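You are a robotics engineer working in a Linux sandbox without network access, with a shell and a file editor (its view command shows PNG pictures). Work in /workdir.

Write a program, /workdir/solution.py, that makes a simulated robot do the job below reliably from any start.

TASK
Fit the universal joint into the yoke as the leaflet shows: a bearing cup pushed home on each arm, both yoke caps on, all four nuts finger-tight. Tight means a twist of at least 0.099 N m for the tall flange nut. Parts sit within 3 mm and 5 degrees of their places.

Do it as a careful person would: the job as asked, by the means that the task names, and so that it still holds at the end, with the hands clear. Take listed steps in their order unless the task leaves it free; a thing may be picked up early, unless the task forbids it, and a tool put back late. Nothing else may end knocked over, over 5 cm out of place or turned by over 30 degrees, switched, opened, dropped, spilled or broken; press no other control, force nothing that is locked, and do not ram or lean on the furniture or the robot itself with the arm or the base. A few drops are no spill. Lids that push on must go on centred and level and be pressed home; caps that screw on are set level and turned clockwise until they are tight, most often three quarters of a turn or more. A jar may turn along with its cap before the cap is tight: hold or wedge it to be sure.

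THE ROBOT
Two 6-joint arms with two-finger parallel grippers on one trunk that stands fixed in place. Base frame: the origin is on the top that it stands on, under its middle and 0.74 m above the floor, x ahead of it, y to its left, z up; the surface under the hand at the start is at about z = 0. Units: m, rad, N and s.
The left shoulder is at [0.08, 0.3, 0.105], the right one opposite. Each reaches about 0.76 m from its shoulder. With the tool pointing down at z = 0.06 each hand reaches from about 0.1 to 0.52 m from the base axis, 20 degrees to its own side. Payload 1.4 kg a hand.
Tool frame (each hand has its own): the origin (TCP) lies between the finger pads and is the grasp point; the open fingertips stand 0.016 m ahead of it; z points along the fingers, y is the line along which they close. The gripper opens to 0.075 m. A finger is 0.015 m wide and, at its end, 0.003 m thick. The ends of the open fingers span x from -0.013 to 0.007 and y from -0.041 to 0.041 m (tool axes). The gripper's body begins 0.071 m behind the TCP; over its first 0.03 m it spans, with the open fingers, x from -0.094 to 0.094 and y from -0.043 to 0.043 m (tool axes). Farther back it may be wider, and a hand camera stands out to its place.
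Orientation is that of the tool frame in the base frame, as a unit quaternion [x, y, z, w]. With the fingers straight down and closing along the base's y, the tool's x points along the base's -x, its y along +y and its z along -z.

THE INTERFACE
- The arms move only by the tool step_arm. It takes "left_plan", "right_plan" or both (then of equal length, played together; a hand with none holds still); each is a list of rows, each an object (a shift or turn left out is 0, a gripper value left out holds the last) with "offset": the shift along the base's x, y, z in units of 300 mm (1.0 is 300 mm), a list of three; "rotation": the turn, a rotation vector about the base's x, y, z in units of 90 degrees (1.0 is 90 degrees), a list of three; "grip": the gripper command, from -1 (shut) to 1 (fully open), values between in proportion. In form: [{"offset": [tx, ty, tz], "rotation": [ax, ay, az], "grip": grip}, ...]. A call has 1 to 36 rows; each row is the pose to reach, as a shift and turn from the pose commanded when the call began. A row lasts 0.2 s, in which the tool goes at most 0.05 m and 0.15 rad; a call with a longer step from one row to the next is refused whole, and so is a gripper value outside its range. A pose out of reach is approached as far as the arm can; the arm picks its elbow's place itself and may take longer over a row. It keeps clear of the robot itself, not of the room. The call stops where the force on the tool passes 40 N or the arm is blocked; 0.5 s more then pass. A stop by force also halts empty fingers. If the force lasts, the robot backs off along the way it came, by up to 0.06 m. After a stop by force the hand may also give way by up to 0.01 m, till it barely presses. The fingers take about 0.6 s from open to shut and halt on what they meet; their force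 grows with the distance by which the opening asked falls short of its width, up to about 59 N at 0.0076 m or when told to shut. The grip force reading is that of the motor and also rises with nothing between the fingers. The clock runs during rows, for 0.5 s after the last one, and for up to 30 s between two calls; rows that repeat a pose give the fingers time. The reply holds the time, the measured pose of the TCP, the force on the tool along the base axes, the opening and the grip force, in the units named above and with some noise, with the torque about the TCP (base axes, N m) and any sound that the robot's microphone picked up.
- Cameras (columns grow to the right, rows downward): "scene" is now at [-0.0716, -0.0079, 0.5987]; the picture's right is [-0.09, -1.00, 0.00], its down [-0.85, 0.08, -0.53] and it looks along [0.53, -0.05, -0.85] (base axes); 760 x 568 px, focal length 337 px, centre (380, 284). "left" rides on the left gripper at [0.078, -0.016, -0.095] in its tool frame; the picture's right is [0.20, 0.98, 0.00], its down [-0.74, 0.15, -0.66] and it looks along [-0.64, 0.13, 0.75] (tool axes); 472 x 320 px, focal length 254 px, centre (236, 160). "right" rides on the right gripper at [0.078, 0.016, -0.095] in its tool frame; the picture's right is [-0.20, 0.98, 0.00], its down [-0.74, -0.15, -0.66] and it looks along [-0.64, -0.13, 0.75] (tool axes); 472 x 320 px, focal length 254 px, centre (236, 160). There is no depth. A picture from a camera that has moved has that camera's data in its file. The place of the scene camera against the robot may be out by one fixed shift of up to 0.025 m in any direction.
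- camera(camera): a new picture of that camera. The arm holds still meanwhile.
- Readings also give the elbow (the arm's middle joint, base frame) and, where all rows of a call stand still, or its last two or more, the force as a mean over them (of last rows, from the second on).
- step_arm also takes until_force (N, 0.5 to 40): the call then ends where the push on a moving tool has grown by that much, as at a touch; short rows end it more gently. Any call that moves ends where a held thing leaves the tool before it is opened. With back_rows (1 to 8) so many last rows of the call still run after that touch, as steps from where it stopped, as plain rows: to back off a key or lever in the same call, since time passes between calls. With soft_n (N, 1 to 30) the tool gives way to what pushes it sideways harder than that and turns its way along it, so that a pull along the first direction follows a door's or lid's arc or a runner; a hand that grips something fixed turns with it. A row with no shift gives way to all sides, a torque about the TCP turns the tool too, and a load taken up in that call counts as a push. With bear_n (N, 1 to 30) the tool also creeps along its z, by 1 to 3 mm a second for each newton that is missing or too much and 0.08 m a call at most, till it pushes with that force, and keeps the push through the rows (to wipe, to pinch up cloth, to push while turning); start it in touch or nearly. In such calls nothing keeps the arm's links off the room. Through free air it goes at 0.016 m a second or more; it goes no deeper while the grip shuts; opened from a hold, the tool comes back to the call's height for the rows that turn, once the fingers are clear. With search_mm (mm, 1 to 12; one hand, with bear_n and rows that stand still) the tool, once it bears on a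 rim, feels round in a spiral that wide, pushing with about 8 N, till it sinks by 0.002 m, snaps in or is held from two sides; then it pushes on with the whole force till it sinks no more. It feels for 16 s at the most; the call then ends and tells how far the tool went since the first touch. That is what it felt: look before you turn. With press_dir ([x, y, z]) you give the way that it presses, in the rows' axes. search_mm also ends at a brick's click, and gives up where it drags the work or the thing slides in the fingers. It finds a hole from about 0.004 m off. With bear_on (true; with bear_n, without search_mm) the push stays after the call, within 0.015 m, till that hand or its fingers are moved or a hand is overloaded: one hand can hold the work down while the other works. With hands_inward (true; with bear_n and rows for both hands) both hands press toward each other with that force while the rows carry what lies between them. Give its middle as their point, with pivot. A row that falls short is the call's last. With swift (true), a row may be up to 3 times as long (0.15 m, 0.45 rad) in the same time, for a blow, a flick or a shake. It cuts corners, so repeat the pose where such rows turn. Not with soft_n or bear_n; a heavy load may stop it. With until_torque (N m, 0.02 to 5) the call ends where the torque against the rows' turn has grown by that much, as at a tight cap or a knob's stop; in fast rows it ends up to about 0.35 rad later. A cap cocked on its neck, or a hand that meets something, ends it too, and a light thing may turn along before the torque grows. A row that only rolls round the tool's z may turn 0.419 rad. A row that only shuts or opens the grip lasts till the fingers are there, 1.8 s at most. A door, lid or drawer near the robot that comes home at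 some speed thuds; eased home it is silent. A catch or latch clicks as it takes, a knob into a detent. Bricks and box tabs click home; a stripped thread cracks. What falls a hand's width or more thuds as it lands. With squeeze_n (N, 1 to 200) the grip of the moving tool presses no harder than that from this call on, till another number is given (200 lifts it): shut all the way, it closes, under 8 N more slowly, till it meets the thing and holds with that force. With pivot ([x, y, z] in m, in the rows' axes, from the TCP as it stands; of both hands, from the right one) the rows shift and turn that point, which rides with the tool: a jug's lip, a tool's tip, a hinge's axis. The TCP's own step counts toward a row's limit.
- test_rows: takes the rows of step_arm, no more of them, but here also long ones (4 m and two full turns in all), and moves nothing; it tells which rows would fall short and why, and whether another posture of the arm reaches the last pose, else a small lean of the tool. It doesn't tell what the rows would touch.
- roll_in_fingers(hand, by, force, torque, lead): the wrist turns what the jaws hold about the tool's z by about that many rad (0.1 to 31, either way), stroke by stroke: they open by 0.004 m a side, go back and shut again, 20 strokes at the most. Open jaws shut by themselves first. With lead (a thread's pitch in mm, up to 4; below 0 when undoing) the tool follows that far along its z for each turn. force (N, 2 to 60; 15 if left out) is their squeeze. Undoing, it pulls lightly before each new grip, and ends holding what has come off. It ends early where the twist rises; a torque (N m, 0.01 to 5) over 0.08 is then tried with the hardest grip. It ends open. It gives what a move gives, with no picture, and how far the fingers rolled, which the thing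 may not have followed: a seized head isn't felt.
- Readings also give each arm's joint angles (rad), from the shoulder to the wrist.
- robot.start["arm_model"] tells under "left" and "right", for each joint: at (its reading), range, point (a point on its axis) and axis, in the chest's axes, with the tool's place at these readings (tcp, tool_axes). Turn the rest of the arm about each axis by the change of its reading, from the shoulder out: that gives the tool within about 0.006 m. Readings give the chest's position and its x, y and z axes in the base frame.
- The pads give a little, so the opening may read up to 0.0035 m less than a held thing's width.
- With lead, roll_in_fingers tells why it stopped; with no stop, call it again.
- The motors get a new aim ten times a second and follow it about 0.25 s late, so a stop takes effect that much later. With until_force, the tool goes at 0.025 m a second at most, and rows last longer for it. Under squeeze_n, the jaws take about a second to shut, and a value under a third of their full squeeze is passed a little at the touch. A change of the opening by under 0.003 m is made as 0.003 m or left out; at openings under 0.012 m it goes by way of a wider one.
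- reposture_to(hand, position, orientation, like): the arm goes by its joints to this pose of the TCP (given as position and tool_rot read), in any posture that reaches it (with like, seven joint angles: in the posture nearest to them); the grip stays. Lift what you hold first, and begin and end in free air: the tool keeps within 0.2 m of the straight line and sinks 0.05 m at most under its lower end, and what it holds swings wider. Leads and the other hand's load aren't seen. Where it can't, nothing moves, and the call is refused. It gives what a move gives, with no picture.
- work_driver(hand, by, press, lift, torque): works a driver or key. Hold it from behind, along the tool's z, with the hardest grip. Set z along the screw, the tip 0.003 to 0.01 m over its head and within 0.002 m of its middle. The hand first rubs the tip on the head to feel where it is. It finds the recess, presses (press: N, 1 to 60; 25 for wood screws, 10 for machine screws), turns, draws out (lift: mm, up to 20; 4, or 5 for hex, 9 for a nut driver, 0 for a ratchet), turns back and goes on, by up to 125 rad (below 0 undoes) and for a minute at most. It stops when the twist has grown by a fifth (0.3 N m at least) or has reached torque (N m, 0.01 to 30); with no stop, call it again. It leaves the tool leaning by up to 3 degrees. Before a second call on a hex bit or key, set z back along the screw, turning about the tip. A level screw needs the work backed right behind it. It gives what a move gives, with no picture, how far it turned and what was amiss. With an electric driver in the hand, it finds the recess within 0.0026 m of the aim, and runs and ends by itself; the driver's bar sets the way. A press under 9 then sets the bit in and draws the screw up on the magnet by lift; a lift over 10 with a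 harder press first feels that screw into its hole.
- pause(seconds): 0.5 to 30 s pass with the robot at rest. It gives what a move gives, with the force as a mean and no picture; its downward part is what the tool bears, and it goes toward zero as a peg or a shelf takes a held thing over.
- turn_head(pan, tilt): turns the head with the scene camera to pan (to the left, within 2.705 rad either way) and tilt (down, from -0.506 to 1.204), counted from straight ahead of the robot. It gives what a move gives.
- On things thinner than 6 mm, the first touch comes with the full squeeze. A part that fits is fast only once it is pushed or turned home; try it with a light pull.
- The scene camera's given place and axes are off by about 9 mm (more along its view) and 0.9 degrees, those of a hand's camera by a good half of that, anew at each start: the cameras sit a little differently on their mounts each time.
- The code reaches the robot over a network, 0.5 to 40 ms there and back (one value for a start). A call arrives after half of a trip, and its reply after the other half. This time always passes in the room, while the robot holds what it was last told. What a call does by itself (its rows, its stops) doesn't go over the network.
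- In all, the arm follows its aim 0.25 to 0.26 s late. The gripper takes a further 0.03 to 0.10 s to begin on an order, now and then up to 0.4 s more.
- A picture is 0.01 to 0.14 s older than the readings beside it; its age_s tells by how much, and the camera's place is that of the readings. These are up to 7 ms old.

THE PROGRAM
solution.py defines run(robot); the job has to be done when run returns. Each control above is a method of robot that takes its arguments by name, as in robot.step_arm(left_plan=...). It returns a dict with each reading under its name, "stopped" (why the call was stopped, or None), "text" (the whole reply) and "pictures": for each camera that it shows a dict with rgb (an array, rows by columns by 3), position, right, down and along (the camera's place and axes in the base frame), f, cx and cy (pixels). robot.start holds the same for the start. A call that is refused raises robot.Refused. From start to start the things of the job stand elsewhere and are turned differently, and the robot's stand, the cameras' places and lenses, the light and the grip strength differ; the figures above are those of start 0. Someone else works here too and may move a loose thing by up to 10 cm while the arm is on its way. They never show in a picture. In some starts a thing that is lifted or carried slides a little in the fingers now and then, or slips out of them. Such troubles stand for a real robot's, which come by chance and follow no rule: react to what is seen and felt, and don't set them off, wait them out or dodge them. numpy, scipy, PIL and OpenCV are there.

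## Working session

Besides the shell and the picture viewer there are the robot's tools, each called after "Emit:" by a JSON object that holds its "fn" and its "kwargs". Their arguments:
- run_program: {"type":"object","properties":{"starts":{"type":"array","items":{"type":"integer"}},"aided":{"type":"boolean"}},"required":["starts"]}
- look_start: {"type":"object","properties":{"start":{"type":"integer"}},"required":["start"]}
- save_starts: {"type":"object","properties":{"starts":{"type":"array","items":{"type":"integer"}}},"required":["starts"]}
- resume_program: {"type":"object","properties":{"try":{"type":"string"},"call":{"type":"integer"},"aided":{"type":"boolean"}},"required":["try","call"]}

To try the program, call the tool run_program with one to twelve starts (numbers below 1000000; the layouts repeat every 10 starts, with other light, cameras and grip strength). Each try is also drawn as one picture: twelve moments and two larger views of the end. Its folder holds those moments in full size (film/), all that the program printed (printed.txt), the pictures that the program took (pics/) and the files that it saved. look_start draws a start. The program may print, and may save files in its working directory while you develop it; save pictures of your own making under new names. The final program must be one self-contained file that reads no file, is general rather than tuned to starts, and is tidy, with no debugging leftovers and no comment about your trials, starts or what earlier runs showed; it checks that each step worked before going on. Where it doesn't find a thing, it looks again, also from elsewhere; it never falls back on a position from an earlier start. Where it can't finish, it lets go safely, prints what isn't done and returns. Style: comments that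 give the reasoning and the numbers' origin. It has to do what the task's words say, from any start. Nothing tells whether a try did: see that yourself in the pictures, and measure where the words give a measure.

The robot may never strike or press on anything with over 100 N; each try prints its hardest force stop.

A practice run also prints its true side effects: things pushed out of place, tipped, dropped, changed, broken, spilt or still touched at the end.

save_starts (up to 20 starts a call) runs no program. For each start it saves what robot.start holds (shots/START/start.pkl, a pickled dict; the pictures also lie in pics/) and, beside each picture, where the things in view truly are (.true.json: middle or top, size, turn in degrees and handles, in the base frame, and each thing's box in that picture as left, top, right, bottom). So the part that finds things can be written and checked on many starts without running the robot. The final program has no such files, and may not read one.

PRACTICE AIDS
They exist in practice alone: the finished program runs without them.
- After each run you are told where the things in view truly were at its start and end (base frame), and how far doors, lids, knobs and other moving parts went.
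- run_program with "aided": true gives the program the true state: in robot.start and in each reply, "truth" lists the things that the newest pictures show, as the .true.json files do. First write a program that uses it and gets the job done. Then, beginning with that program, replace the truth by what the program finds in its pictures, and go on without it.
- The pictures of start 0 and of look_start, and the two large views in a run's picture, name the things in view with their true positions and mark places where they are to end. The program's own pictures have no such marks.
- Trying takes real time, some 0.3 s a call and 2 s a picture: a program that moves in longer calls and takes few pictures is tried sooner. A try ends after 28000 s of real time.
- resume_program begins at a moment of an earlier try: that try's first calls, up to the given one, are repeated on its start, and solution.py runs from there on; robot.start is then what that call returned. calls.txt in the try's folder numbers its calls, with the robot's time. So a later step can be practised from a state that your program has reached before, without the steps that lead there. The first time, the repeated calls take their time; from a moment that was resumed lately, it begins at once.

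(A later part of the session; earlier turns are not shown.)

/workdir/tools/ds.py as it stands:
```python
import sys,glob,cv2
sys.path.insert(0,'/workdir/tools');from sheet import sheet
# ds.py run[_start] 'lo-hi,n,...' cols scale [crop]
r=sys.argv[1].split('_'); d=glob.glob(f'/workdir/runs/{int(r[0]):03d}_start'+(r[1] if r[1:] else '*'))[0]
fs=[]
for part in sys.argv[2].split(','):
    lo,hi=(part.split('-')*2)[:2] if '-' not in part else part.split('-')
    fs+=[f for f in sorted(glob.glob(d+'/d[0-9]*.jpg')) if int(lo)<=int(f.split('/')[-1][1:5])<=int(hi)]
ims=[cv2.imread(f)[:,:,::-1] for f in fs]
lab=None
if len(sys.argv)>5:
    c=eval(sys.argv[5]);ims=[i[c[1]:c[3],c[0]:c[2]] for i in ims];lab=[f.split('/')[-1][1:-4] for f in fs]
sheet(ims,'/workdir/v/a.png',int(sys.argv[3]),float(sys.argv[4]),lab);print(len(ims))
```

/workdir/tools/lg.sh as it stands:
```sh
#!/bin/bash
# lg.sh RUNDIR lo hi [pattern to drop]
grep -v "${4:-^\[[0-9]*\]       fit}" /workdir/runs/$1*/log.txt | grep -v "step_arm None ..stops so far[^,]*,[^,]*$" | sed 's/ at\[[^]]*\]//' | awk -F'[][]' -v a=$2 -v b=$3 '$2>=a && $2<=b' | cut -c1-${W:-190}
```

```bash
cd /workdir && cat src/plan.py
```

```text
# ---------------------------------------------------------------- room to move

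class Room:
    """The arms among the things. One works at a time, while the other waits."""

    def __init__(self, hands, bench):
        self.hands, self.bench = hands, bench
        self.failures = []      # (hand, tool pose) where something went wrong
        self.chance = np.random.default_rng(0)
        self.stoppages = []     # the balls of an arm where a move of it was stopped

    def frame(self, hand):
        """The robot's standing parts as rods (end, end, radius): the mast with its foot, and the arms' feet.

        They are 5 to 10 mm fuller than they look, since the arm's own control ends a move about there.
        """
        middle = hand.chain.base - hand.told_base
        rods = [(middle, (0, 0, -10), (0, 0, 30), 62), (middle, (-4, 0, 40), (-4, 0, 83), 47), (middle, (0, 0, 104), (-160, 0, 560), 28)]
        for foot in (middle + one.told_base for one in self.hands):
            rods += [(foot, (6, -76, 42), (6, 76, 42), 43), (foot, (0, 0, 60), (0, 0, 105), 50)]
        return [(origin + np.array(a) * MM, origin + np.array(b) * MM, radius * MM) for origin, a, b, radius in rods]

    def outline(self):
        """Balls that cover the robot in a picture, with a berth for what is not known of its pose."""
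        balls = [(centre, radius + 0.025) for a, b, radius in self.frame(self.hands[0]) if b[2] < 0.2 for centre in np.linspace(a, b, 3)]
        for hand in self.hands:
            (centres,), radii = hand.balls(hand.joints)
            balls += zip(centres, radii + 0.04)
        return balls

    def clearance(self, hand, joints, width, load=None, without=None):
        """For each posture: the least distance of the arm, its fingers and a load (shape, pose in the hand)."""
        hinges, _, tools = hand.chain.hinges(np.reshape(joints, (-1, 6)))
        centres, radii = hand.balls(joints, width)
        skin = finger_points(width)
        if load:
            skin = np.vstack([skin, carry(load[1], load[0].corners[::1 + len(load[0].corners) // 60])])
        points = np.concatenate([carry_each(tools, skin), centres], 1)
        radii = np.r_[np.zeros(len(skin)), radii]
        room = self.bench.distance(points.reshape(-1, 3), without).reshape(points.shape[:2]) - radii
        some = np.r_[0:len(skin):5, len(skin):len(radii) - 4]       # not the upper arm, which starts in its own foot
        own = [segment_distance(points[:, some], a, b) - radius - radii[some] for a, b, radius in self.frame(hand)]
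        some, shoulder, elbow = some[:-7], hinges[:, 1, None], hinges[:, 2, None]
        own += [segment_distance(points[:, some], shoulder, end) - radius - radii[some] for end, radius in ((shoulder, 0.053), (elbow, 0.038))]
        other = self.hands[hand is self.hands[0]]
        (theirs,), their_radii = other.balls(other.from_motors(other.home))
        their_radii = their_radii + 0.01 + 0.1 * np.linalg.norm(theirs - other.chain.base - 0.1 * EZ, axis=1)   # it may be 5 degrees off
        other_arm = np.linalg.norm(centres[:, :, None] - theirs, axis=-1) - radii[len(skin):, None] - their_radii
        own += [np.linalg.norm(centres - stopped, axis=-1).max(1, keepdims=True) - 0.02 for stopped in self.stoppages]
        return np.min([room.min(1), other_arm.min((1, 2))] + [distance.min(1) for distance in own], axis=0)

    def waiting_posture(self, hand):
        """A hand that starts near the yoke would be in the other's way: it waits turned outward, where there is room."""
        outward = np.sign(hand.chain.base[1]) * np.eye(6)[0]
        options = np.array([hand.motors + angle * DEG * outward for angle in range(0, 60, 10)])
        free = np.cumprod(self.clearance(hand, options, OPENING)[1:] > 0.012).sum()
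        away = np.linalg.norm((hand.chain.tool(options) - self.bench.yoke)[:free + 1, :2, 3], axis=1)
        return options[np.minimum(away, 0.33).argmax()]

    def risk(self, hand, tools, widths, without=None, thorough=True):
        """What speaks against each tool pose: 1 for a berth of 1.2 mm; infinite where it can't be taken."""
        joints = hand.chain.solve(tools)
        margin, widths = hand.margin(joints), np.broadcast_to(widths, np.shape(tools)[:-2])
        risk = np.where(margin > LIMIT_BERTH, 0.05 / np.maximum(margin, LIMIT_BERTH), np.inf)
        risk += 4 * (joints[..., 0] * np.sign(hand.chain.base[1]) < -105 * DEG)     # the way there leads past the mast
        for width in np.unique(widths) if thorough else ():
            some = np.isfinite(risk) & (widths == width)
            if some.any():
                chunks = np.array_split(joints[some], 1 + some.sum() // 500)
                clear = np.concatenate([self.clearance(hand, chunk, width, without=without) for chunk in chunks])
                risk[some] += np.where(clear > 0.4 * MM, 1.2 * MM / np.maximum(clear, 0.4 * MM), np.inf)
        for failed, place in self.failures if thorough else ():
            apart = np.linalg.norm((np.asarray(tools) - place)[..., :3, :] * [0.06, 0.06, 0.06, 1], axis=(-1, -2))
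            risk += 1.5 * (failed is hand) * np.exp(-(apart / 0.04) ** 2)
        return risk

    def route(self, hand, goal, width, load, berth):
        """Postures close together, and their clearances, from where the hand is to the goal; or None.

        The shortest way through random postures near the straight one and above it. A leg is only checked
        once a way uses it; if it is blocked, legs that pass near that spot become dearer. Near the two ends
        the way need not be clearer than they are.
        """
        start, chance = hand.joints, self.chance
        ends = hand.chain.tool(np.array([start, goal]))[:, :3, 3]
        ends_clear = self.clearance(hand, [start, goal], width, load)

        def spare(joints):
            clear = self.clearance(hand, joints, width, load)
            away = np.linalg.norm(hand.chain.tool(joints)[:, None, :3, 3] - ends, axis=-1)
            return clear, clear - np.minimum(berth, (ends_clear - MM + 7 * min(berth, 0.016) * away).min(1))

        def marked(joints):
            return np.c_[joints * [0.2, 0.15, 0.12, 0.08, 0.08, 0.05], hand.chain.tool(joints)[:, :3, 3]]

        shares = np.clip(chance.uniform(-0.5, 1.5, (400, 1)), 0, 1)
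        noise = chance.normal(size=(400, 6)) * [0.15, 0.35, 0.35, 0.3, 0.1, 0.15] * chance.uniform(0.1, 1.3, (400, 1))
        noise[::2, 1:3] = -1.5 * np.abs(noise[::2, 1:3])        # shoulder back and elbow open: both lift the hand
        raised = hand.chain.solve([pose(z * EZ) @ hand.chain.tool(end) for end in (start, goal) for z in (0.02, 0.05, 0.09)])
        nodes = np.vstack([raised[np.isfinite(raised).all(1)], start + shares * (goal - start) + noise])
        nodes = hand.from_motors(np.clip(hand.to_motors(nodes), *(hand.chain.limits + [[0.07], [-0.07]])))
        nodes = np.vstack([start, goal, nodes[spare(nodes)[1] > 0][:140]])
        marks = marked(nodes)
        lengths = np.linalg.norm(marks[:, None] - marks, axis=-1)
        costs, legs = lengths * (1 + 0.5 * lengths) + 0.08, {}
        for _ in range(150):
            total, before = dijkstra(costs, indices=1, return_predecessors=True)
            if not np.isfinite(total[0]):
                break
            a, way = 0, []
            while a != 1:
                b = before[a]
                if (a, b) not in legs:
                    joints = np.linspace(nodes[a], nodes[b], 2 + int(lengths[a, b] / 0.008))[1:]
                    clear, room = spare(joints)
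                    if room.min() < 0:
                        passing = segment_distance(marked(joints)[room.argmin()], marks[:, None], marks)
                        costs += (costs > 0) * 0.15 * np.exp(-(passing / 0.04) ** 2)
                        costs[a, b] = costs[b, a] = 0       # no leg
                        break
                    legs[a, b] = joints, clear
                way.append(legs[a, b])
                a = b
            else:
                return tuple(np.concatenate(column) for column in zip(*way))
        return None

    def way(self, hand, goal, width, load):
        berth = 0.016 if hand.calibrated else 0.04
        for share in (1, 0.5, 0.25):
            way = self.route(hand, goal, width, load, share * berth)
            if way:
                return way
        raise Trouble("there is no clear way")

    def follow(self, hand, joints, clear):
        """Go along a way, slowly where things are near. After a stop, go back some 60 mm of it."""
        places, rows, last = hand.chain.tool(joints), [], hand.place
        for k in range(len(joints) - 1):
            step, pace = gap(last, places[k + 1]), np.clip(clear[max(k - 3, 0):k + 5].min(), 0.012, 0.042)
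            if size(step[:3]) > pace or size(step[3:]) > 0.138:
                rows.append(joints[k])
                last = places[k]
        ending = hand.run(rows + [joints[-1]] * 2)
        if ending:
            self.stoppages.append(hand.balls(hand.joints)[0])
            reached = np.linalg.norm(joints - hand.joints, axis=1).argmin()
            hand.run(list(joints[reached::-3][:5]))
            raise Trouble(ending)

    def travel(self, hand, goal, width=None, load=None):
        """Go to a posture round all that is in the way. The fingers go to the width as soon as they have room for it."""
        def room_for_fingers(joints):
            return np.min([self.clearance(hand, joints, one) for one in np.linspace(hand.width, width, 5)], axis=0)

        if width is not None and abs(width - hand.width) > 2 * MM:
            if room_for_fingers(hand.joints)[0] < 5 * MM:
                joints, clear = self.way(hand, goal, hand.width, None)
                count = 1 + np.minimum(room_for_fingers(joints), 0.008).argmax()
                self.follow(hand, joints[:count], clear[:count])
            hand.open_to(width)
        self.follow(hand, *self.way(hand, goal, hand.width, load))

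    def views(self, hand, point, distances=(0.17, 0.21, 0.26)):
        """Tool poses whose camera has the point in the clear part of its picture, over the fingers; and costs.

        Near and steep views are best: in a flat one, things hide each other and seem to lie farther off.
        """
        ray = hand.mount[:3, :3] @ unit([0, -math.tan(16 * DEG), 1])
        options = grid(np.arange(0, 360, 20) * DEG, np.arange(-15, 46, 15) * DEG, np.arange(-40, 41, 20) * DEG, distances)
        axes = np.array([hanging(yaw, pitch) @ turn(lean * EX) for yaw, pitch, lean, _ in options])
        tools = np.array([pose(point - R @ (hand.mount[:3, 3] + ray * d), R) for R, d in zip(axes, options[:, 3])])
        costs = self.risk(hand, tools, OPENING, thorough=False) + 8 * (options[:, 3] - distances[0]) + 4 * (1 + (axes @ ray)[:, 2]) ** 2
        index = np.flatnonzero(np.isfinite(costs))
        if len(index):
            spare = self.clearance(hand, hand.chain.solve(tools[index]), OPENING) - (0.008 if hand.calibrated else 0.03)
            costs[index] += np.where(spare > 0, 0.006 / np.maximum(spare, 1e-4), np.inf)
        return tools[np.isfinite(costs)], costs[np.isfinite(costs)]


# ---------------------------------------------------------------- choosing grasps

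HOVER = pose(0.035 * EZ)        # from this far up a part is approached, and so far it is lifted
STOP_COST = 2.5                 # of putting a part down to take it anew
SHOVE = 0.06                    # how far a part is pushed along the bench when it lies too close to something
DEAD_COST = 25                  # of a stop from which no way goes on
SPARE, SLACK = 0.014, 0.006     # how much wider than a part the fingers open to take it, and to let it go


class Goal:
    """A place in the yoke. The part comes in against the way out, which is given in the seat's frame.

    Distances along it (mm): at lead the part is still free, within catch it stays when let go, and
    the hand lets go at one of the shorts. On the way in it sways by so many mm along the seat's axes.
    """

    def __init__(self, name, kind, seat, way_out, lead, catch, shorts, sway):
        self.name, self.kind, self.seat, self.way_out = name, kind, seat, np.array(way_out, float)
        self.lead, self.catch, self.shorts, self.sway = lead * MM, catch * MM, np.array(shorts) * MM, np.array(sway) * MM
        self.thing, self.pushes, self.done = None, 0, False     # the part in this place, once there is one


class Choice:
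    """A hand, its pose in the part's frame, and where the part is then: a pose, or a distance short of the seat."""

    def __init__(self, cost, hand=None, grasp=None, width=None, place=None, short=None):
        self.cost, self.hand, self.grasp, self.width, self.place, self.short = cost, hand, grasp, width, place, short


def cheapest(choices):
    return min(choices, key=lambda choice: choice.cost, default=Choice(np.inf))


class Planner:
    """The least risky way of a part to its seat: straight, or by stops on the bench where it is taken anew.

    Stops hand a part over to the other arm, turn it round, or turn it over.
    """

    def __init__(self, room, goal, seat):
        self.room, self.goal, self.kind, self.seat = room, goal, goal.kind, seat
        self.direct = {hand: self.seat_risks(hand, self.kind.grasps).min((0, 2)) for hand in room.hands}
        self.stops, self.ahead = None, self.direct      # for each hand and grasp, the cost still to come

    def risks(self, hand, grasps, place, moves, spare, **options):
        """Risks by move (a level one, of the part at this place), by grasp and by the part's symmetry."""
        holds = place @ self.kind.symmetries @ grasps.poses[:, None]
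        lowest = np.min(holds[..., 2, :] @ np.c_[finger_points(0), np.ones(2 * len(FINGER_SKIN))].T, axis=-1)
        slant = np.abs(holds[..., 2, 1])
        some = (holds[..., 2, 2] < -0.45) & (slant < 0.55) & (lowest > MM + slant * grasps.widths[:, None] / 2)
        widths = np.minimum(grasps.widths + spare, OPENING)[np.nonzero(some)[0]]
        table = np.full((len(moves),) + some.shape, np.inf, np.float32)
        table[:, some] = self.room.risk(hand, np.array(moves)[:, None] @ holds[some], widths, **options)
        return table + 2.5 * slant.astype(np.float32) + grasps.costs[:, None].astype(np.float32) / 2

    def seat_risks(self, hand, grasps):
        goal, out = self.goal, self.seat[:3, :3] @ self.goal.way_out
        risks = self.risks(hand, grasps, self.seat, [pose(out * d) for d in (*goal.shorts, goal.lead)], SLACK)
        on_the_way = np.maximum.accumulate(risks[::-1])[:0:-1]
        return on_the_way + 0.04 * goal.shorts[:, None, None] / MM + 0.4 * (not hand.calibrated)

    def bench_risks(self, hand, grasps, place, without=None):
        """The hand's camera has to see the part past the yoke."""
        risks = self.risks(hand, grasps, place, [np.eye(4), HOVER], SPARE, without=without).max(0)
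        some, back = np.isfinite(risks), inverse(self.room.bench.yoke)
        eyes = (back @ place @ self.kind.symmetries @ grasps.poses[:, None] @ hand.mount)[some][:, :3, 3]
        risks[some] += 3 * YOKE.hides(carry(back, place[:3, 3]), eyes, 0.004)
        return risks

    def pick(self, thing, place=None):
        """The grasp to begin with, for a part where it lies or at another place."""
        def best(hand):
            costs = risks[hand] + self.ahead[hand][:, None] + 0.4 * (not hand.calibrated)
            g, s = np.unravel_index(costs.argmin(), costs.shape)
            return Choice(costs[g, s], hand, self.kind.symmetries[s] @ grasps.poses[g], grasps.widths[g])

        grasps, place = self.kind.grasps, thing.place if place is None else place
        risks = {hand: self.bench_risks(hand, grasps, place, thing) for hand in self.room.hands}
        if cheapest(map(best, self.room.hands)).cost > STOP_COST + 2:
            self.consider_stops()
        return cheapest(map(best, self.room.hands))

    def shove(self, thing, best):
        """A push along the bench after which a part is easier to take, if there is one that beats the best grasp."""
        room, corners, middle = self.room, carry(thing.place, self.kind.shape.corners), thing.place[:3, 3]
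        ground, skins, lanes = corners[:, 2].min(), carry_each(SHOVES, finger_points(0)), []
        for way in circle((0, 0, 0), EZ, SHOVE, 24, arc=(-7.5, 352.5)):
            swept = np.maximum(corners, (-9, -9, ground + 0.005)) + np.linspace(0.2, 1, 6)[:, None, None] * way
            if room.bench.distance(swept.reshape(-1, 3), thing).min() > MM:
                nearer = unit(way) @ unit(self.seat[:3, 3] - middle)
                lanes.append((STOP_COST + self.pick(thing, pose(way) @ thing.place).cost - 0.5 * nearer, way))
        for afterwards, way in sorted(lanes, key=lambda lane: lane[0]):
            if afterwards + 0.3 > best.cost:
                break
            # The tips start 4 mm up, and the foremost point of the fingers 6 mm behind the part.
            ahead = np.where(skins[..., 2] < corners[:, 2].max() - ground, skins @ unit(way), 0).max(1)
            back = ahead[ahead < 0.016, None] + 0.006 - ((corners - middle) @ unit(way)).min()
            tools = SHOVES[ahead < 0.016]
            tools[:, :3, 3] += np.r_[middle[:2], ground + 0.004] - back * unit(way)
            for hand in room.hands:
                risks = room.risk(hand, tools, 0.0) + 50 * (back[:, 0] - back.min()) + 1 + tools[:, 2, 2] + 0.4 * (not hand.calibrated)
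                some = np.argsort(risks)[:60]
                later = room.risk(hand, np.array([HOVER, pose(way / 2), pose(way)])[:, None] @ tools[some], 0.0, thing).max(0)
                best = cheapest([best] + [Choice(afterwards + cost, hand, place=tool, short=way)
                                          for cost, tool in zip((risks[some] + later) / 2, tools[some])])
        return best

    def consider_stops(self):
        """Clear spots near the yoke, with each rest and yaw; then the cost to come, over up to three stops."""
        if self.stops is not None:
            return
        bench, grasps = self.room.bench, self.kind.grasps
        spots = bench.cells[::12, ::12][(distance_from(bench.labels != GREEN) > self.kind.shape.reach + 0.022)[::12, ::12]]
        spots = spots[np.argsort(np.linalg.norm(spots - bench.yoke[:3, 3], axis=1))][:36] * [1, 1, 0]
        self.stops = [(rest, np.array([lying_at(spot, yaw) for spot in spots for yaw in np.arange(0, period, 30 * DEG)]))
                      for rest, period in self.kind.rests if len(spots)]
        if not self.stops:
            return
        tables = {hand: [self.stop_risks(hand, grasps.tilted(tilt)) + 4 * abs(tilt) for tilt in self.kind.tilts]
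                  for hand in self.room.hands}
        for _ in range(3):
            self.onward = np.min([(tables[hand][0] + self.ahead[hand]).min(1) for hand in tables], axis=0) + STOP_COST
            self.ahead = {hand: np.minimum(self.direct[hand], (np.min(tables[hand], 0) + self.onward[:, None]).min(0))
                          for hand in tables}

    def stop_risks(self, hand, grasps):
        """By stop and grasp, for reach alone."""
        return np.concatenate([self.risks(hand, grasps, rest, moves, SPARE, thorough=False).min(2) + 0.3
                               for rest, moves in self.stops])

    def put(self, hand, grasp, width, aside):
        """Where to bring a part that is held: to its seat, or to a stop. Aside: to a stop in any case."""
        held = Grasps([(grasp, round(width, 3), 0.0)])
        risks = self.seat_risks(hand, held)[:, 0]
        short, s = np.unravel_index(risks.argmin(), risks.shape)
        best = Choice(np.inf if aside else risks[short, s], hand, place=self.kind.symmetries[s], short=self.goal.shorts[short])
        if best.cost > STOP_COST + 1.5:
            self.consider_stops()
        if not self.stops:
            return best
        places = np.concatenate([moves @ rest for rest, moves in self.stops])
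        hopes = np.array([self.stop_risks(hand, held.tilted(tilt))[:, 0] + 4 * abs(tilt) for tilt in self.kind.tilts])
        hopes += np.minimum(self.onward, DEAD_COST)
        for tried, index in enumerate(np.argsort(hopes, axis=None)[:150]):     # now with all that stands near
            t, k = np.unravel_index(index, hopes.shape)
            if hopes[t, k] > best.cost - 0.5 - 0.05 * tried:
                break
            tilt = spin(self.kind.tilts[t] * grasp[:3, 1])
            risks = self.bench_risks(hand, held.tilted(self.kind.tilts[t]), places[k])[0] + 4 * abs(self.kind.tilts[t]) + STOP_COST
            if risks.min() < best.cost:
                cost = risks.min() + min(self.pick(Thing(self.kind, places[k])).cost, DEAD_COST)
                best = cheapest([best, Choice(cost, hand, place=places[k] @ self.kind.symmetries[risks.argmin()] @ tilt)])
        return best
```

```bash
cd /workdir && W=220 tools/lg.sh 039_start20 90 140 | head -120; python3 tools/ds.py 39_20 '101,119,135,229,231,233' 3 1.3
```

```text
[90]    glide ->  (0.0s) miss[-1.1 -1.3 0.8 -0.1 0.1 -0.1] w=25.7 g=46.3 F=[4.1, 0.1, 0.2] M=[-0.04, 0.08, -0.01]
[91]    watch ->  (0.3s) held[1.0 -0.1 -1.1 0.2 -0.6 -0.2] off seat[-22.2 2.0 3.1] truth [1 -1 4] y45.0 t92
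[92]    glide ->  (0.0s) miss[-0.6 -0.6 0.4 -0.0 -0.1 0.4] w=25.7 g=46.7 F=[-0.3, -1.6, -0.6] M=[0.01, 0.02, 0.02]
[93]    watch ->  (0.3s) held[0.9 -0.0 -1.1 0.2 -0.6 -0.2] off seat[-21.0 0.9 2.6] truth [1 -1 3] y45.0 t91
[94]    glide ->  (0.0s) miss[0.1 -0.7 0.3 -0.1 -0.2 0.2] w=25.7 g=46.1 F=[3.3, 0.0, -1.1] M=[0.0, -0.02, 0.02]
[95]    watch ->  (0.3s) held[0.8 -0.0 -0.9 0.2 -0.7 -0.3] off seat[-20.5 0.6 2.3] truth [2 -1 3] y45.0 t91
[95] > work_in Choice(1.1 right w=None short=0.009000000000000001  place[0.0 0.0 0.0 0.0 0.0 0.0]) [-0.0 -0.0 2.3] t=190.1 real=212
[96]    press ->  (0.0s) 0.0N miss[1.3 1.0 -2.1 0.2 -0.4 -0.3] w=25.7 g=46.6 F=[1.3, -0.6, -2.0] M=[0.01, -0.13, -0.02]
[97]    watch ->  (0.3s) held[0.9 -0.0 -1.0 0.1 -0.8 -0.2] off seat[-13.8 -1.4 0.2] truth [1 -1 3] y45.0 t91
[98]    press ->  (0.0s) 0.0N miss[4.1 -1.8 -5.7 -0.6 -2.1 0.4] w=25.7 g=46.3 F=[5.9, -3.5, 0.6] M=[-0.02, 0.02, 0.07]
[99]    watch ->  (0.3s) held[0.9 -0.1 -1.1 0.2 -0.8 -0.2] off seat[-12.8 -1.9 -3.8] truth [1 -1 3] y45.0 t90
[100]    press ->  (0.0s) 2.0N miss[2.1 0.2 -2.5 -0.4 -0.5 -0.1] w=25.7 g=46.4 F=[2.7, -2.7, -1.3] M=[0.0, -0.09, 0.02]
[101]    watch ->  (0.3s) held[0.8 -0.1 -0.9 0.2 -0.8 -0.2] off seat[-13.6 -1.8 -0.7] truth [1 -1 3] y45.0 t91
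[102]    press ->  (0.0s) 4.0N miss[1.4 0.2 -1.9 -0.2 -0.5 -0.2] w=25.7 g=46.4 F=[-0.9, -1.7, -1.5] M=[-0.04, -0.15, -0.05]
[103]    watch ->  (0.3s) held[0.9 -0.1 -0.9 0.2 -0.9 -0.2] off seat[-13.5 -1.4 0.2] truth [2 -1 4] y45.0 t91
[103] < work_in 0.0135
[104]    glide ->  (0.0s) miss[0.7 2.9 -0.4 0.2 0.0 -0.6] w=25.7 g=46.7 F=[-3.6, 0.3, -1.0] M=[0.01, -0.01, -0.02]
[104] > line_up Choice(1.1 right w=None short=0.009000000000000001  place[0.0 0.0 0.0 0.0 0.0 0.0]) [0.0 0.0 -0.9] [-1.8 -0.1 21.3 168.4 0.1 63.5] t=212.2 real=243
[105]    watch ->  (0.3s) held[1.1 -0.0 -1.0 0.1 -0.8 -0.1] off seat[-23.5 -3.4 2.8] truth [1 -2 3] y45.0 t92
[106]    glide ->  (0.0s) miss[-1.1 -0.1 0.6 0.2 0.6 -0.2] w=25.7 g=46.2 F=[4.0, 1.0, -1.2] M=[0.04, 0.05, -0.06]
[107]    watch ->  (0.6s) held[1.2 -0.0 -1.2 0.2 -0.8 -0.2] off seat[-23.0 0.9 -0.1] truth [1 -1 3] y45.0 t92
[108]    glide ->  (0.0s) miss[0.5 -1.0 -0.5 -0.2 -0.2 0.4] w=25.7 g=46.4 F=[2.3, -0.3, -0.7] M=[0.06, 0.07, 0.0]
[109]    watch ->  (0.3s) held[1.0 -0.0 -1.0 0.1 -0.8 -0.2] off seat[-24.4 0.7 -1.6] truth [1 -1 3] y45.0 t91
[110]    glide ->  (0.0s) miss[-1.2 -0.9 0.1 -0.3 -0.2 0.3] w=25.7 g=46.2 F=[-0.5, -0.3, -0.6] M=[-0.02, 0.0, 0.05]
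[111]    watch ->  (0.3s) held[0.9 -0.0 -0.8 0.2 -0.8 -0.2] off seat[-19.2 1.6 -1.2] truth [2 -1 4] y46.0 t91
[112]    glide ->  (0.0s) miss[0.1 0.5 -0.2 -0.1 -0.3 0.3] w=25.7 g=46.0 F=[-2.4, -0.2, 0.5] M=[-0.05, -0.01, 0.03]
[113]    watch ->  (0.2s) held[0.9 -0.0 -0.9 0.2 -0.7 -0.3] off seat[-20.3 -0.3 -0.8] truth [1 -2 3] y45.0 t91
[113] > work_in Choice(1.1 right w=None short=0.009000000000000001  place[0.0 0.0 0.0 0.0 0.0 0.0]) [0.0 0.0 -0.9] t=218.3 real=253
[114]    press ->  (0.0s) 0.0N miss[2.4 0.1 -0.9 0.6 -0.2 -0.5] w=25.7 g=46.4 F=[-1.7, -0.9, -2.1] M=[0.03, -0.09, 0.03]
[115]    watch ->  (0.2s) held[0.9 -0.0 -0.9 0.1 -0.9 -0.1] off seat[-14.7 -2.0 -2.0] truth [1 -2 4] y44.0 t91
[116]    press ->  (0.0s) 0.0N miss[3.7 -1.3 -3.1 0.2 -1.1 -0.4] w=25.7 g=46.2 F=[-0.5, -2.5, 0.7] M=[0.03, -0.12, -0.04]
[117]    watch ->  (0.3s) held[1.1 -0.1 -1.1 0.2 -0.9 -0.2] off seat[-12.8 -2.1 -3.7] truth [2 -1 3] y45.0 t91
[118]    press ->  (0.0s) 2.0N miss[2.0 0.2 -0.9 0.3 -0.3 -0.9] w=25.7 g=46.1 F=[-3.0, -1.6, -0.6] M=[0.05, -0.07, -0.06]
[119]    watch ->  (0.3s) held[1.0 -0.1 -1.0 0.2 -0.9 -0.2] off seat[-13.2 -2.0 -2.1] truth [1 -1 4] y44.0 t91
[120]    press ->  (0.0s) 4.0N miss[1.6 0.5 -0.6 0.6 -0.1 -1.0] w=25.7 g=45.9 F=[2.9, -2.2, -2.0] M=[-0.02, -0.08, -0.04]
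[121]    watch ->  (0.5s) held[1.0 -0.0 -0.9 0.1 -0.9 -0.2] off seat[-13.2 -1.6 -1.8] truth [2 -2 4] y44.0 t91
[121] < work_in 0.0132
[122]    glide ->  (0.0s) miss[1.8 0.2 0.7 0.4 -0.0 -0.9] w=25.7 g=46.3 F=[-3.5, 1.2, -0.6] M=[0.02, -0.03, -0.03]
[122] > line_up Choice(1.1 right w=None short=0.009000000000000001  place[0.0 0.0 0.0 0.0 0.0 0.0]) [-0.0 -0.0 3.9] [-1.8 -0.1 21.3 168.4 0.1 63.5] t=240.6 real=281
[123]    watch ->  (0.5s) held[0.9 -0.0 -0.7 0.1 -0.7 -0.1] off seat[-26.1 -2.5 0.3] truth [2 -1 3] y45.0 t91
[124]    glide ->  (0.0s) miss[0.3 -0.2 -1.3 -0.0 0.3 0.1] w=25.7 g=46.7 F=[-0.3, -1.2, -1.6] M=[0.06, -0.05, -0.02]
[125]    watch ->  (0.3s) held[0.8 0.0 -0.6 0.1 -0.7 -0.1] off seat[-25.6 0.3 2.4] truth [1 -1 3] y45.0 t91
[126]    glide ->  (0.0s) miss[-0.1 -0.5 1.4 0.1 -0.0 0.2] w=25.7 g=46.3 F=[2.9, -0.5, -0.7] M=[0.01, 0.03, 0.0]
[127]    watch ->  (0.3s) held[0.9 -0.1 -0.8 0.2 -0.7 -0.2] off seat[-22.3 0.7 5.1] truth [2 -1 4] y46.0 t91
[128]    glide ->  (0.0s) miss[-1.5 -1.3 0.1 -0.2 -0.0 0.3] w=25.7 g=46.4 F=[3.1, -0.6, -0.4] M=[0.01, -0.01, 0.08]
[129]    watch ->  (0.3s) held[0.9 -0.0 -0.7 0.1 -0.7 -0.2] off seat[-20.0 2.4 3.8] truth [2 -1 4] y45.0 t91
[130]    glide ->  (0.0s) miss[-0.6 -0.2 -0.6 -0.1 -0.1 0.2] w=25.7 g=46.8 F=[-2.8, -1.0, 0.1] M=[-0.03, 0.02, 0.06]
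[131]    watch ->  (0.3s) held[1.0 -0.0 -0.8 0.2 -0.7 -0.2] off seat[-19.9 0.5 3.7] truth [1 -1 3] y45.0 t91
[131] > work_in Choice(1.1 right w=None short=0.009000000000000001  place[0.0 0.0 0.0 0.0 0.0 0.0]) [-0.0 -0.0 3.9] t=246.6 real=290
[132]    press ->  (0.0s) 0.0N miss[1.8 0.5 -1.8 -0.0 -0.3 -0.2] w=25.7 g=46.2 F=[-1.9, 0.4, -1.7] M=[-0.01, -0.05, 0.05]
[133]    watch ->  (0.3s) held[1.0 -0.1 -0.9 0.2 -0.9 -0.2] off seat[-13.8 -1.5 2.1] truth [1 -1 4] y45.0 t91
[134]    press ->  (0.0s) 0.0N miss[4.5 -1.3 -5.2 -0.6 -1.7 0.4] w=25.7 g=46.3 F=[-1.1, -2.0, -1.6] M=[-0.02, -0.08, 0.01]
[135]    watch ->  (0.3s) held[1.0 -0.0 -0.9 0.1 -0.9 -0.1] off seat[-12.8 -2.4 -2.1] truth [1 -1 4] y45.0 t89
[136]    press ->  (0.0s) 2.0N miss[1.7 -0.1 -2.5 -0.6 -0.7 -0.3] w=25.7 g=46.3 F=[0.3, -2.2, 0.1] M=[-0.07, -0.08, -0.01]
[137]    watch ->  (0.3s) held[1.0 -0.1 -0.8 0.1 -1.0 -0.1] off seat[-13.4 -1.1 0.9] truth [2 -1 4] y45.0 t90
[138]    press ->  (0.0s) 4.0N miss[1.9 0.6 -1.0 -0.2 -0.3 -0.4] w=25.7 g=46.5 F=[-1.1, -2.6, -2.2] M=[-0.06, -0.17, -0.04]
[139]    watch ->  (0.3s) held[0.9 -0.0 -0.6 0.1 -0.9 -0.1] off seat[-13.6 -2.0 2.5] truth [1 -2 3] y45.0 t90
[139] < work_in 0.0136
[140]    glide ->  (0.0s) miss[2.6 2.3 -0.5 0.1 0.0 -0.7] w=25.7 g=46.0 F=[-4.7, 0.8, 0.1] M=[0.03, -0.01, -0.04]
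[140] > line_up Choice(1.1 right w=None short=0.009000000000000001  place[0.0 0.0 0.0 0.0 0.0 0.0]) [0.0 0.0 -2.5] [-1.8 -0.1 21.3 168.4 0.1 63.5] t=268.7 real=317
6
```

View /workdir/v/a.png

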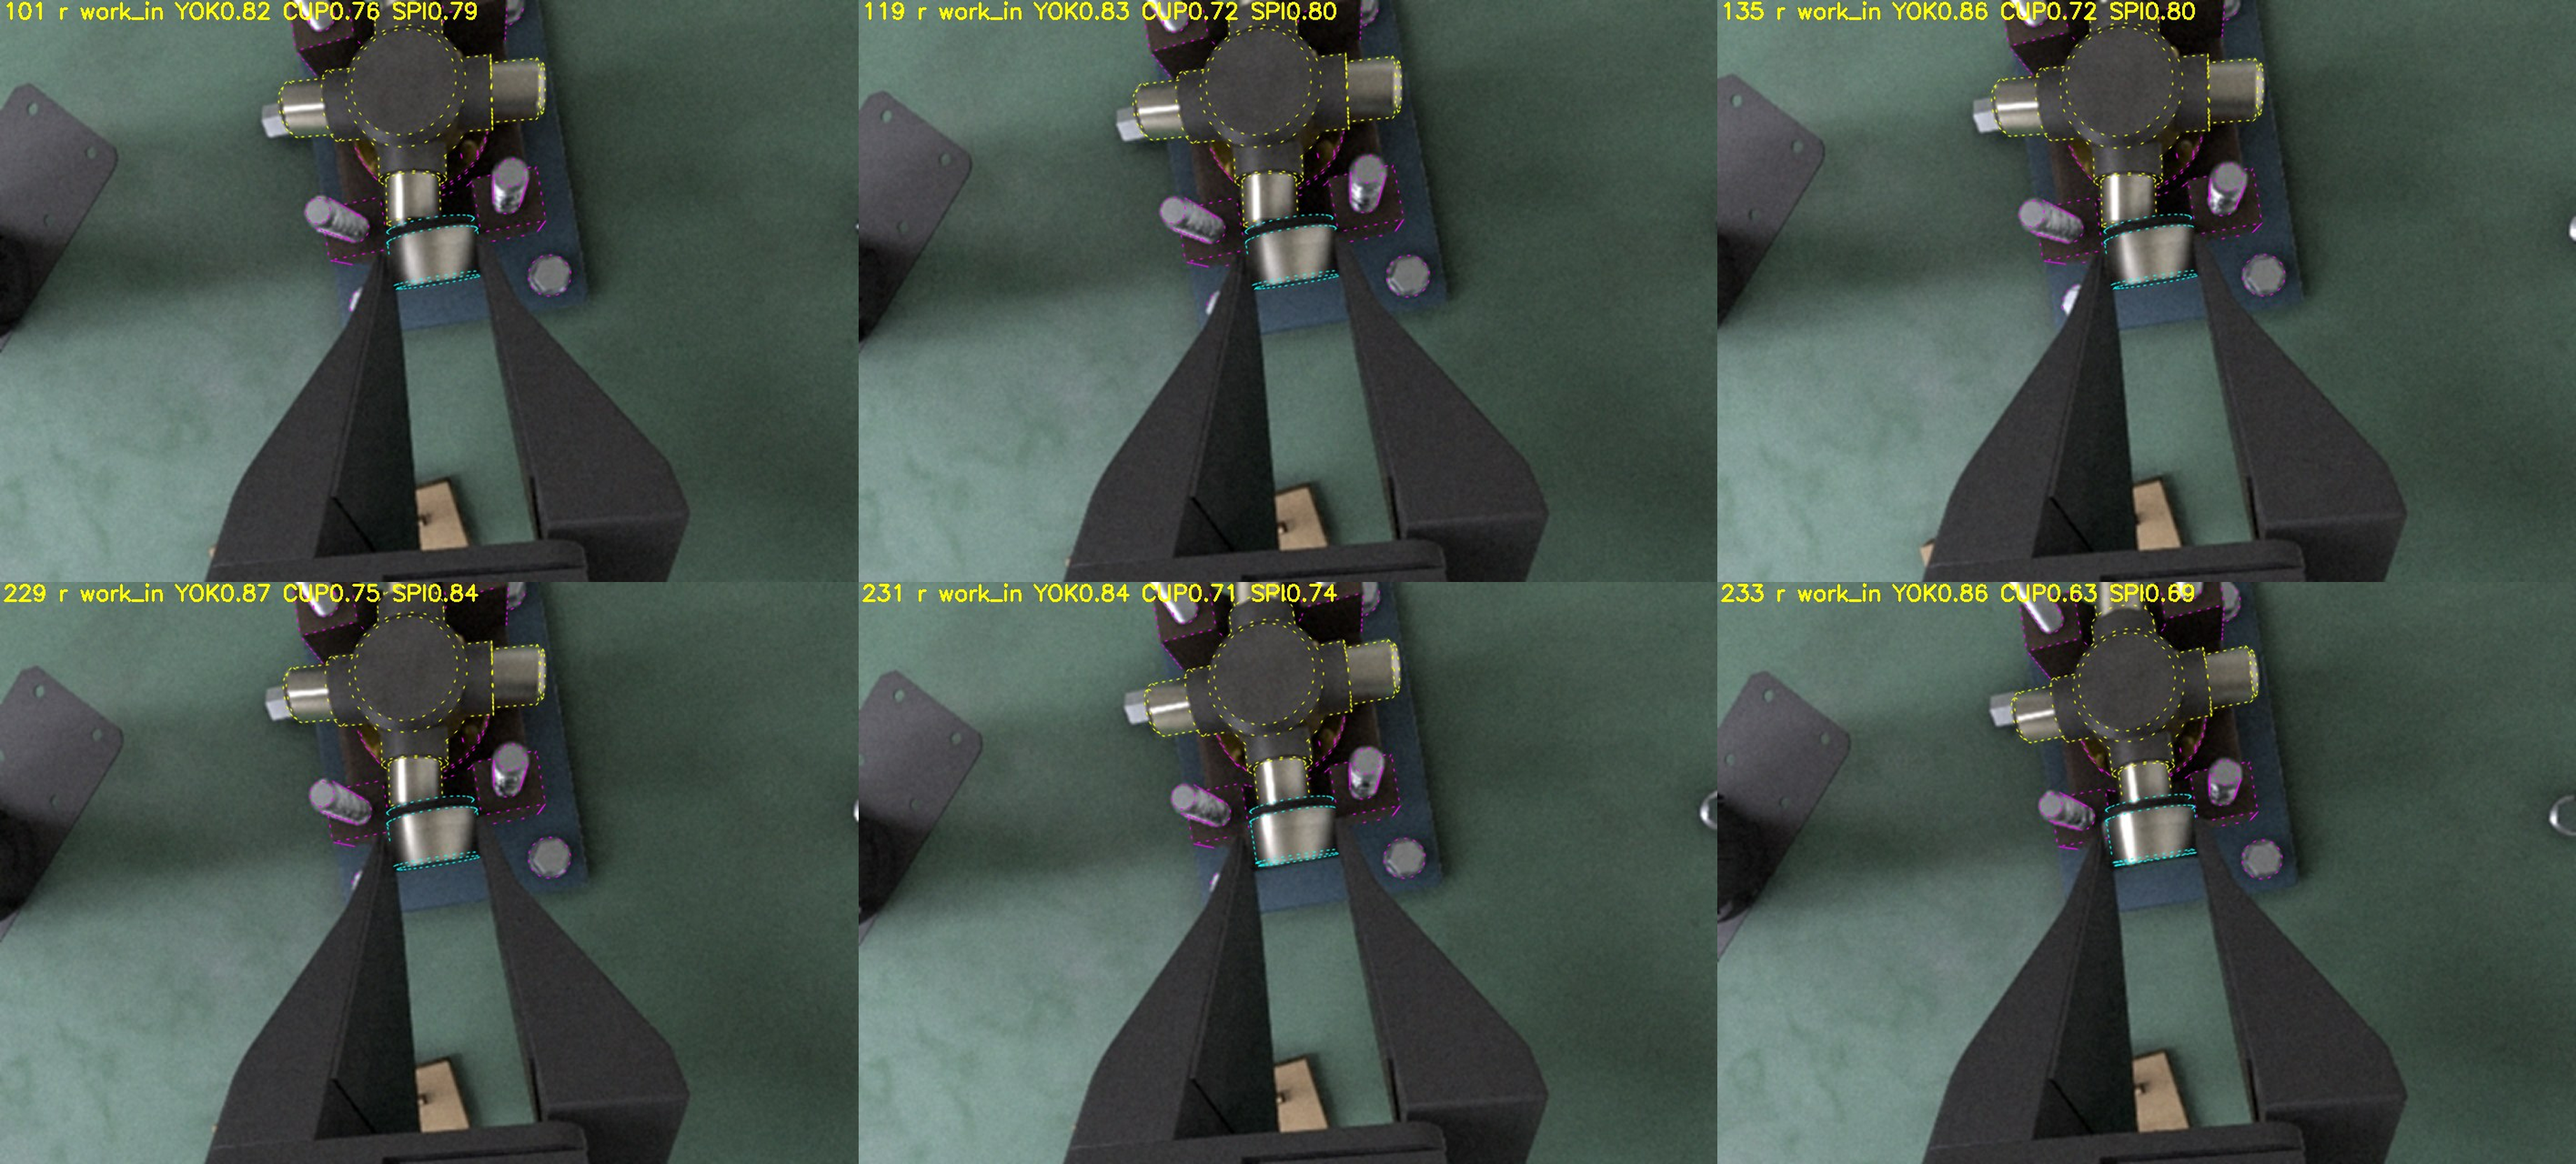

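```bash
cd /workdir && cat tools/t64.py; W=200 tools/lg.sh 039_start20 20 90 | grep -v "glide ->" | head -90
```

```text
exec(open('/workdir/tools/lib.py').read())
d=rundir(sys.argv[1]); last=None
for p in sorted(glob.glob(d+'/p0*.pkl')+glob.glob(d+'/p1*.pkl')):
    m=pickle.load(open(p,'rb'))
    for t in m['truth'] or []:
        if sys.argv[2] in t['name']:
            v=(tuple(t['centre']),t['yaw'])
            if v!=last: print(p[-8:-4],m['side'],t)
            last=v; seen=p[-8:-4]
    if last and 'seen' in dir() and len(sys.argv)>3 and seen==p[-8:-4]: print(seen,end=' ')
[20]    open_to 0.0480 ->  (0.0s) w=47.9 g=0.1 F=[0.1, 0.3, 1.0] M=[0.0, -0.01, 0.08]
[21]    travel ->  (0.1s) right miss[0.9 -0.2 -1.5 -0.5 0.7 -0.5] q=[59 2 122 20 17 22] w=47.9 g=0.1 F=[1.3, 3.1, 1.2] M=[0.0, 0.02, -0.01]
[22] > confirm  spider[291.1 3.0 12.0 0.0 0.0 77.4] truth [2 -2 0] y167.0 t0 t=66.6 real=65
[22]    identify  [291.1 3.0 12.0] -> spider[294.2 0.2 12.0 0.0 0.0 77.7] truth [-1 1 0] y167.0 t0 (2.7s) 
[22]       locate merit 1.30
[22]    relocate -> [294.2 0.2 15.5 0.3 -0.4 77.7] (0.2s) truth [-1 1 -3] y167.0 t0
[24]       locate merit 1.23
[24]    relocate -> [295.4 -0.9 14.8 0.5 -0.0 77.4] (0.3s) truth [-2 2 -3] y167.0 t0
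[26]       locate merit 1.16
[26]    relocate -> [295.4 -0.5 15.1 0.5 -0.2 77.5] (0.3s) truth [-2 2 -3] y167.0 t0
[28]       locate merit 1.19
[28]    relocate -> [294.3 0.4 15.1 0.7 -0.4 77.6] (0.3s) truth [-1 1 -3] y167.0 t0
[29]    open_to 0 ->  (0.0s) w=33.3 g=26.0 F=[0.4, -1.4, 0.3] M=[0.09, 0.02, 0.03]
[30]    open_to 0 ->  (0.0s) w=33.0 g=46.1 F=[0.2, 0.5, 0.1] M=[0.01, 0.03, 0.01]
[31] > put t=79.0 real=79
[32]    watch ->  (0.1s) UNTIED held[-0.0 -0.1 -0.3 0.0 0.2 -0.1] off seat[-43.0 126.1 -23.0] truth [-1 1 -4] y167.0 t2
[32]    put -> Choice(0.3 right w=None short=0.0  place[0.0 0.0 0.0 0.0 0.0 180.0]) (0.0s) 
[32] > insert Choice(0.3 right w=None short=0.0  place[0.0 0.0 0.0 0.0 0.0 180.0]) t=79.0 real=79
[33]    travel ->  (7.0s) right miss[1.3 -1.0 3.8 0.0 1.4 -0.9] q=[30 -22 129 51 -34 -52] w=33.0 g=45.6 F=[-0.7, 1.4, -1.6] M=[-0.06, 0.04, -0.03]
[33] > line_up Choice(0.3 right w=None short=0.0  place[0.0 0.0 0.0 0.0 0.0 180.0]) [0.0 0.0 0.7] [8.6 -0.1 17.6 -54.4 -131.0 19.7] t=90.9 real=96
[34]    watch ->  (0.8s) held[0.1 -0.1 -0.2 -0.1 0.3 -0.1] off seat[-0.4 -1.2 26.1] truth [1 -0 -0] y-136.0 t2
[36]    watch ->  (0.8s) held[0.3 -0.1 -0.4 -0.1 0.4 -0.2] off seat[-0.6 -0.3 19.2] truth [2 1 -0] y-135.0 t1
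[38]    watch ->  (0.8s) held[0.2 -0.1 -0.4 -0.0 0.2 -0.2] off seat[-0.3 -0.0 18.2] truth [1 1 -0] y-135.0 t0
[40]    watch ->  (0.2s) held[0.2 -0.1 -0.2 -0.2 0.1 0.0] off seat[0.4 -0.1 14.8] truth [2 0 0] y-135.0 t0
[40] > work_in Choice(0.3 right w=None short=0.0  place[0.0 0.0 0.0 0.0 0.0 180.0]) [0.0 0.0 0.7] t=96.9 real=106
[41]    press ->  (0.0s) 0.0N miss[0.5 1.1 0.8 0.2 -0.0 0.0] w=33.0 g=45.0 F=[2.7, 0.5, -1.7] M=[0.01, 0.04, 0.01]
[42]    watch ->  (0.3s) held[0.1 -0.1 -0.3 -0.2 0.0 0.0] off seat[-0.6 1.2 10.1] truth [2 -0 -0] y-135.0 t0
[43]    press ->  (0.0s) 0.0N miss[0.5 0.0 -0.0 -0.1 0.1 -0.2] w=33.0 g=45.2 F=[-0.5, 0.7, -5.0] M=[-0.04, -0.02, 0.03]
[44]    watch ->  (0.3s) held[0.2 0.0 -0.2 -0.3 0.1 -0.1] off seat[-0.6 0.2 4.2] truth [1 0 -0] y-135.0 t1
[45]    press ->  (0.0s) 0.0N miss[0.5 0.1 1.2 0.0 -0.2 -0.1] w=33.0 g=44.9 F=[2.1, 0.6, 0.3] M=[-0.06, -0.04, 0.02]
[46]    watch ->  (0.3s) held[0.3 0.0 -0.4 -0.3 0.3 0.0] off seat[0.5 0.6 0.0] truth [1 -0 -0] y-135.0 t0
[46] < work_in 0.0000
[47]    press ->  (0.0s) 2.8N miss[-0.7 0.6 -0.3 0.1 0.1 -0.0] w=33.0 g=44.7 F=[1.9, -0.5, -0.1] M=[0.0, 0.04, -0.01]
[48]    open_to 0.0400 ->  (0.0s) w=39.9 g=0.0 F=[1.4, 1.0, 0.3] M=[0.0, -0.01, -0.03]
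[49] > finish t=116.8 real=124
[49] > check t=116.8 real=124
[49] > visit [233.3 -125.9 78.0] spider[233.3 -125.2 65.7 -0.0 -0.0 -44.6] truth [2 -1 0] y-136.0 t0 [0.0 0.0 1000.0] t=116.8 real=124
[51]    open_to 0.0750 ->  (0.0s) w=74.9 g=0.0 F=[1.7, 0.0, 1.1] M=[0.05, 0.07, 0.0]
[52]    travel ->  (0.2s) right miss[0.3 0.3 -1.6 0.1 0.7 -0.1] q=[33 -33 130 59 -27 -75] w=74.9 g=0.0 F=[0.9, -0.8, -2.0] M=[0.06, -0.02, -0.02]
[53]       through 0.42 score 0.28 along 0.55
[53]    measure -> [234.1 -126.5 66.8 0.1 -0.2 -44.9] (0.2s) off seat[1.0 0.1 0.8] truth [1 1 -1] y-136.0 t0
[53] > achieve the cup of the first saddle t=120.6 real=128
[53] > pick t=120.6 real=130
[53] > visit [337.2 -268.3 8.0] t=120.6 real=130
[54]    travel ->  (0.1s) right miss[-0.1 0.7 1.4 0.1 -0.4 0.1] q=[19 2 115 63 0 -81] w=74.9 g=0.2 F=[-3.4, 0.0, -1.8] M=[0.05, -0.03, -0.01]
[55] > take_in  [337.2 -268.3 8.0] 1.0000 t=125.8 real=134
[55]    identify  [332.6 -259.6 8.0] 1.0000 -> cup[320.5 -268.0 21.3 0.0 0.0 54.1] truth [2 -2 1] y-36.0 t90 (2.9s) 
[55] < take_in 
[55]    find cup [233.3 -125.9 -0.0] -> cup[320.5 -268.0 21.3 0.0 0.0 54.1] truth [2 -2 1] y-36.0 t90 (3.6s) 
[55]    pick cup[320.5 -268.0 21.3 0.0 0.0 54.1] truth [2 -2 1] y-36.0 t90 -> Choice(3.2 right w=0.027 short=None grasp[-11.7 0.0 11.9 169.1 0.0 61.6])
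[56]    open_to 0.0410 ->  (0.0s) w=39.9 g=0.0 F=[-0.4, 0.0, 0.6] M=[0.02, 0.02, 0.01]
[58]    travel ->  (0.3s) right miss[0.4 -0.7 -0.3 -0.5 0.2 0.3] q=[-28 -14 146 41 -39 100] w=39.9 g=0.1 F=[1.6, -1.2, -0.9] M=[-0.05, -0.02, 0.0]
[59] > confirm  cup[320.5 -268.0 21.3 0.0 0.0 54.1] truth [2 -2 1] y-36.0 t90 t=140.4 real=147
[59]    identify  [320.5 -268.0 21.3] ->  (3.0s) 
[59]       locate merit 1.17
[59]    relocate -> [322.9 -269.4 24.2 -0.2 0.5 53.8] (0.1s) truth [-1 -0 -2] y-36.0 t90
[61]       locate merit 1.32
[61]    relocate -> [322.2 -268.6 24.6 -0.3 0.6 54.6] (0.1s) truth [0 -1 -3] y-36.0 t90
[63]       locate merit 1.16
[63]    relocate -> [321.9 -268.3 24.3 -0.3 0.6 53.8] (0.1s) truth [0 -2 -2] y-36.0 t90
[64]    open_to 0 ->  (0.0s) w=26.1 g=25.8 F=[0.5, 0.1, -0.7] M=[0.05, 0.01, 0.02]
[65]    open_to 0 ->  (0.0s) w=25.7 g=45.8 F=[-0.6, -0.2, -0.3] M=[0.01, 0.01, -0.02]
[66] > put t=151.9 real=160
[67]    watch ->  (0.5s) held[0.0 -0.1 0.0 -0.0 -0.0 0.0] off seat[-131.3 40.1 -14.9] truth [1 -2 4] y-36.0 t90
[67]    put -> Choice(1.1 right w=None short=0.009000000000000001  place[0.0 0.0 0.0 0.0 0.0 0.0]) (0.0s) 
[67] > insert Choice(1.1 right w=None short=0.009000000000000001  place[0.0 0.0 0.0 0.0 0.0 0.0]) t=151.9 real=161
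[68]    travel ->  (0.1s) right miss[1.3 0.5 0.3 0.2 -0.9 -0.1] q=[5 24 103 82 -30 41] w=25.7 g=46.1 F=[2.9, -0.5, -0.1] M=[0.02, -0.01, -0.03]
[68] > line_up Choice(1.1 right w=None short=0.009000000000000001  place[0.0 0.0 0.0 0.0 0.0 0.0]) [0.0 0.0 0.7] [-1.8 -0.1 21.3 168.4 0.1 63.5] t=156.2 real=165
[69]    watch ->  (0.2s) held[0.6 -0.1 -0.7 0.1 -0.8 -0.1] off seat[-29.8 -4.7 -1.0] truth [1 -1 4] y46.0 t91
[71]    watch ->  (0.3s) held[0.8 -0.1 -1.0 0.0 -0.7 -0.0] off seat[-23.8 1.3 -0.3] truth [2 -1 3] y46.0 t92
[73]    watch ->  (0.3s) held[1.0 -0.0 -1.2 0.1 -0.6 -0.2] off seat[-21.1 1.9 1.2] truth [1 -1 4] y45.0 t93
[75]    watch ->  (0.3s) held[0.9 -0.0 -1.1 0.1 -0.7 -0.1] off seat[-21.5 0.1 1.6] truth [1 -1 3] y45.0 t92
[77]    watch ->  (0.5s) held[0.9 0.0 -1.1 0.2 -0.7 -0.2] off seat[-20.0 0.7 0.9] truth [1 -1 4] y45.0 t92
[77] > work_in Choice(1.1 right w=None short=0.009000000000000001  place[0.0 0.0 0.0 0.0 0.0 0.0]) [0.0 0.0 0.7] t=161.9 real=176
[78]    press ->  (0.0s) 0.0N miss[0.9 -0.2 -1.3 -0.2 -0.3 -0.0] w=25.7 g=46.6 F=[-1.5, -0.8, -1.0] M=[-0.04, -0.05, 0.06]
[79]    watch ->  (0.3s) held[0.9 -0.1 -1.1 0.2 -0.7 -0.2] off seat[-14.6 -1.0 -0.8] truth [1 -1 3] y45.0 t91
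[80]    press ->  (0.0s) 0.0N miss[3.1 -1.7 -3.7 -0.6 -1.7 0.6] w=25.7 g=46.2 F=[-1.2, -2.5, -0.8] M=[0.0, -0.04, 0.07]
[81]    watch ->  (0.2s) held[1.1 -0.0 -1.4 0.1 -0.6 -0.1] off seat[-12.9 -1.7 -3.3] truth [1 -1 3] y46.0 t90
[82]    press ->  (0.0s) 2.0N miss[0.9 0.2 -1.2 -0.4 -0.4 -0.1] w=25.7 g=46.5 F=[-1.9, -1.1, -2.2] M=[0.05, -0.1, 0.01]
[83]    watch ->  (0.3s) held[1.0 -0.1 -1.3 0.2 -0.8 -0.2] off seat[-13.2 -1.3 -0.7] truth [2 -1 3] y45.0 t91
[84]    press ->  (0.0s) 4.0N miss[0.9 0.2 -1.1 -0.2 -0.2 -0.3] w=25.7 g=46.1 F=[-1.6, -3.6, -0.3] M=[0.02, -0.09, -0.03]
[85]    watch ->  (0.3s) held[1.0 -0.1 -1.1 0.2 -0.8 -0.2] off seat[-12.9 -0.8 -0.5] truth [1 -1 3] y45.0 t92
[85] < work_in 0.0129
[86] > line_up Choice(1.1 right w=None short=0.009000000000000001  place[0.0 0.0 0.0 0.0 0.0 0.0]) [-0.0 -0.0 2.3] [-1.8 -0.1 21.3 168.4 0.1 63.5] t=184.3 real=202
[87]    watch ->  (0.3s) held[0.9 -0.0 -1.1 0.1 -0.7 -0.2] off seat[-24.2 -3.6 0.7] truth [1 -1 3] y44.0 t92
[89]    watch ->  (0.3s) held[0.9 -0.1 -1.0 0.1 -0.7 -0.1] off seat[-24.4 -1.0 1.3] truth [1 -1 3] y45.0 t92
```

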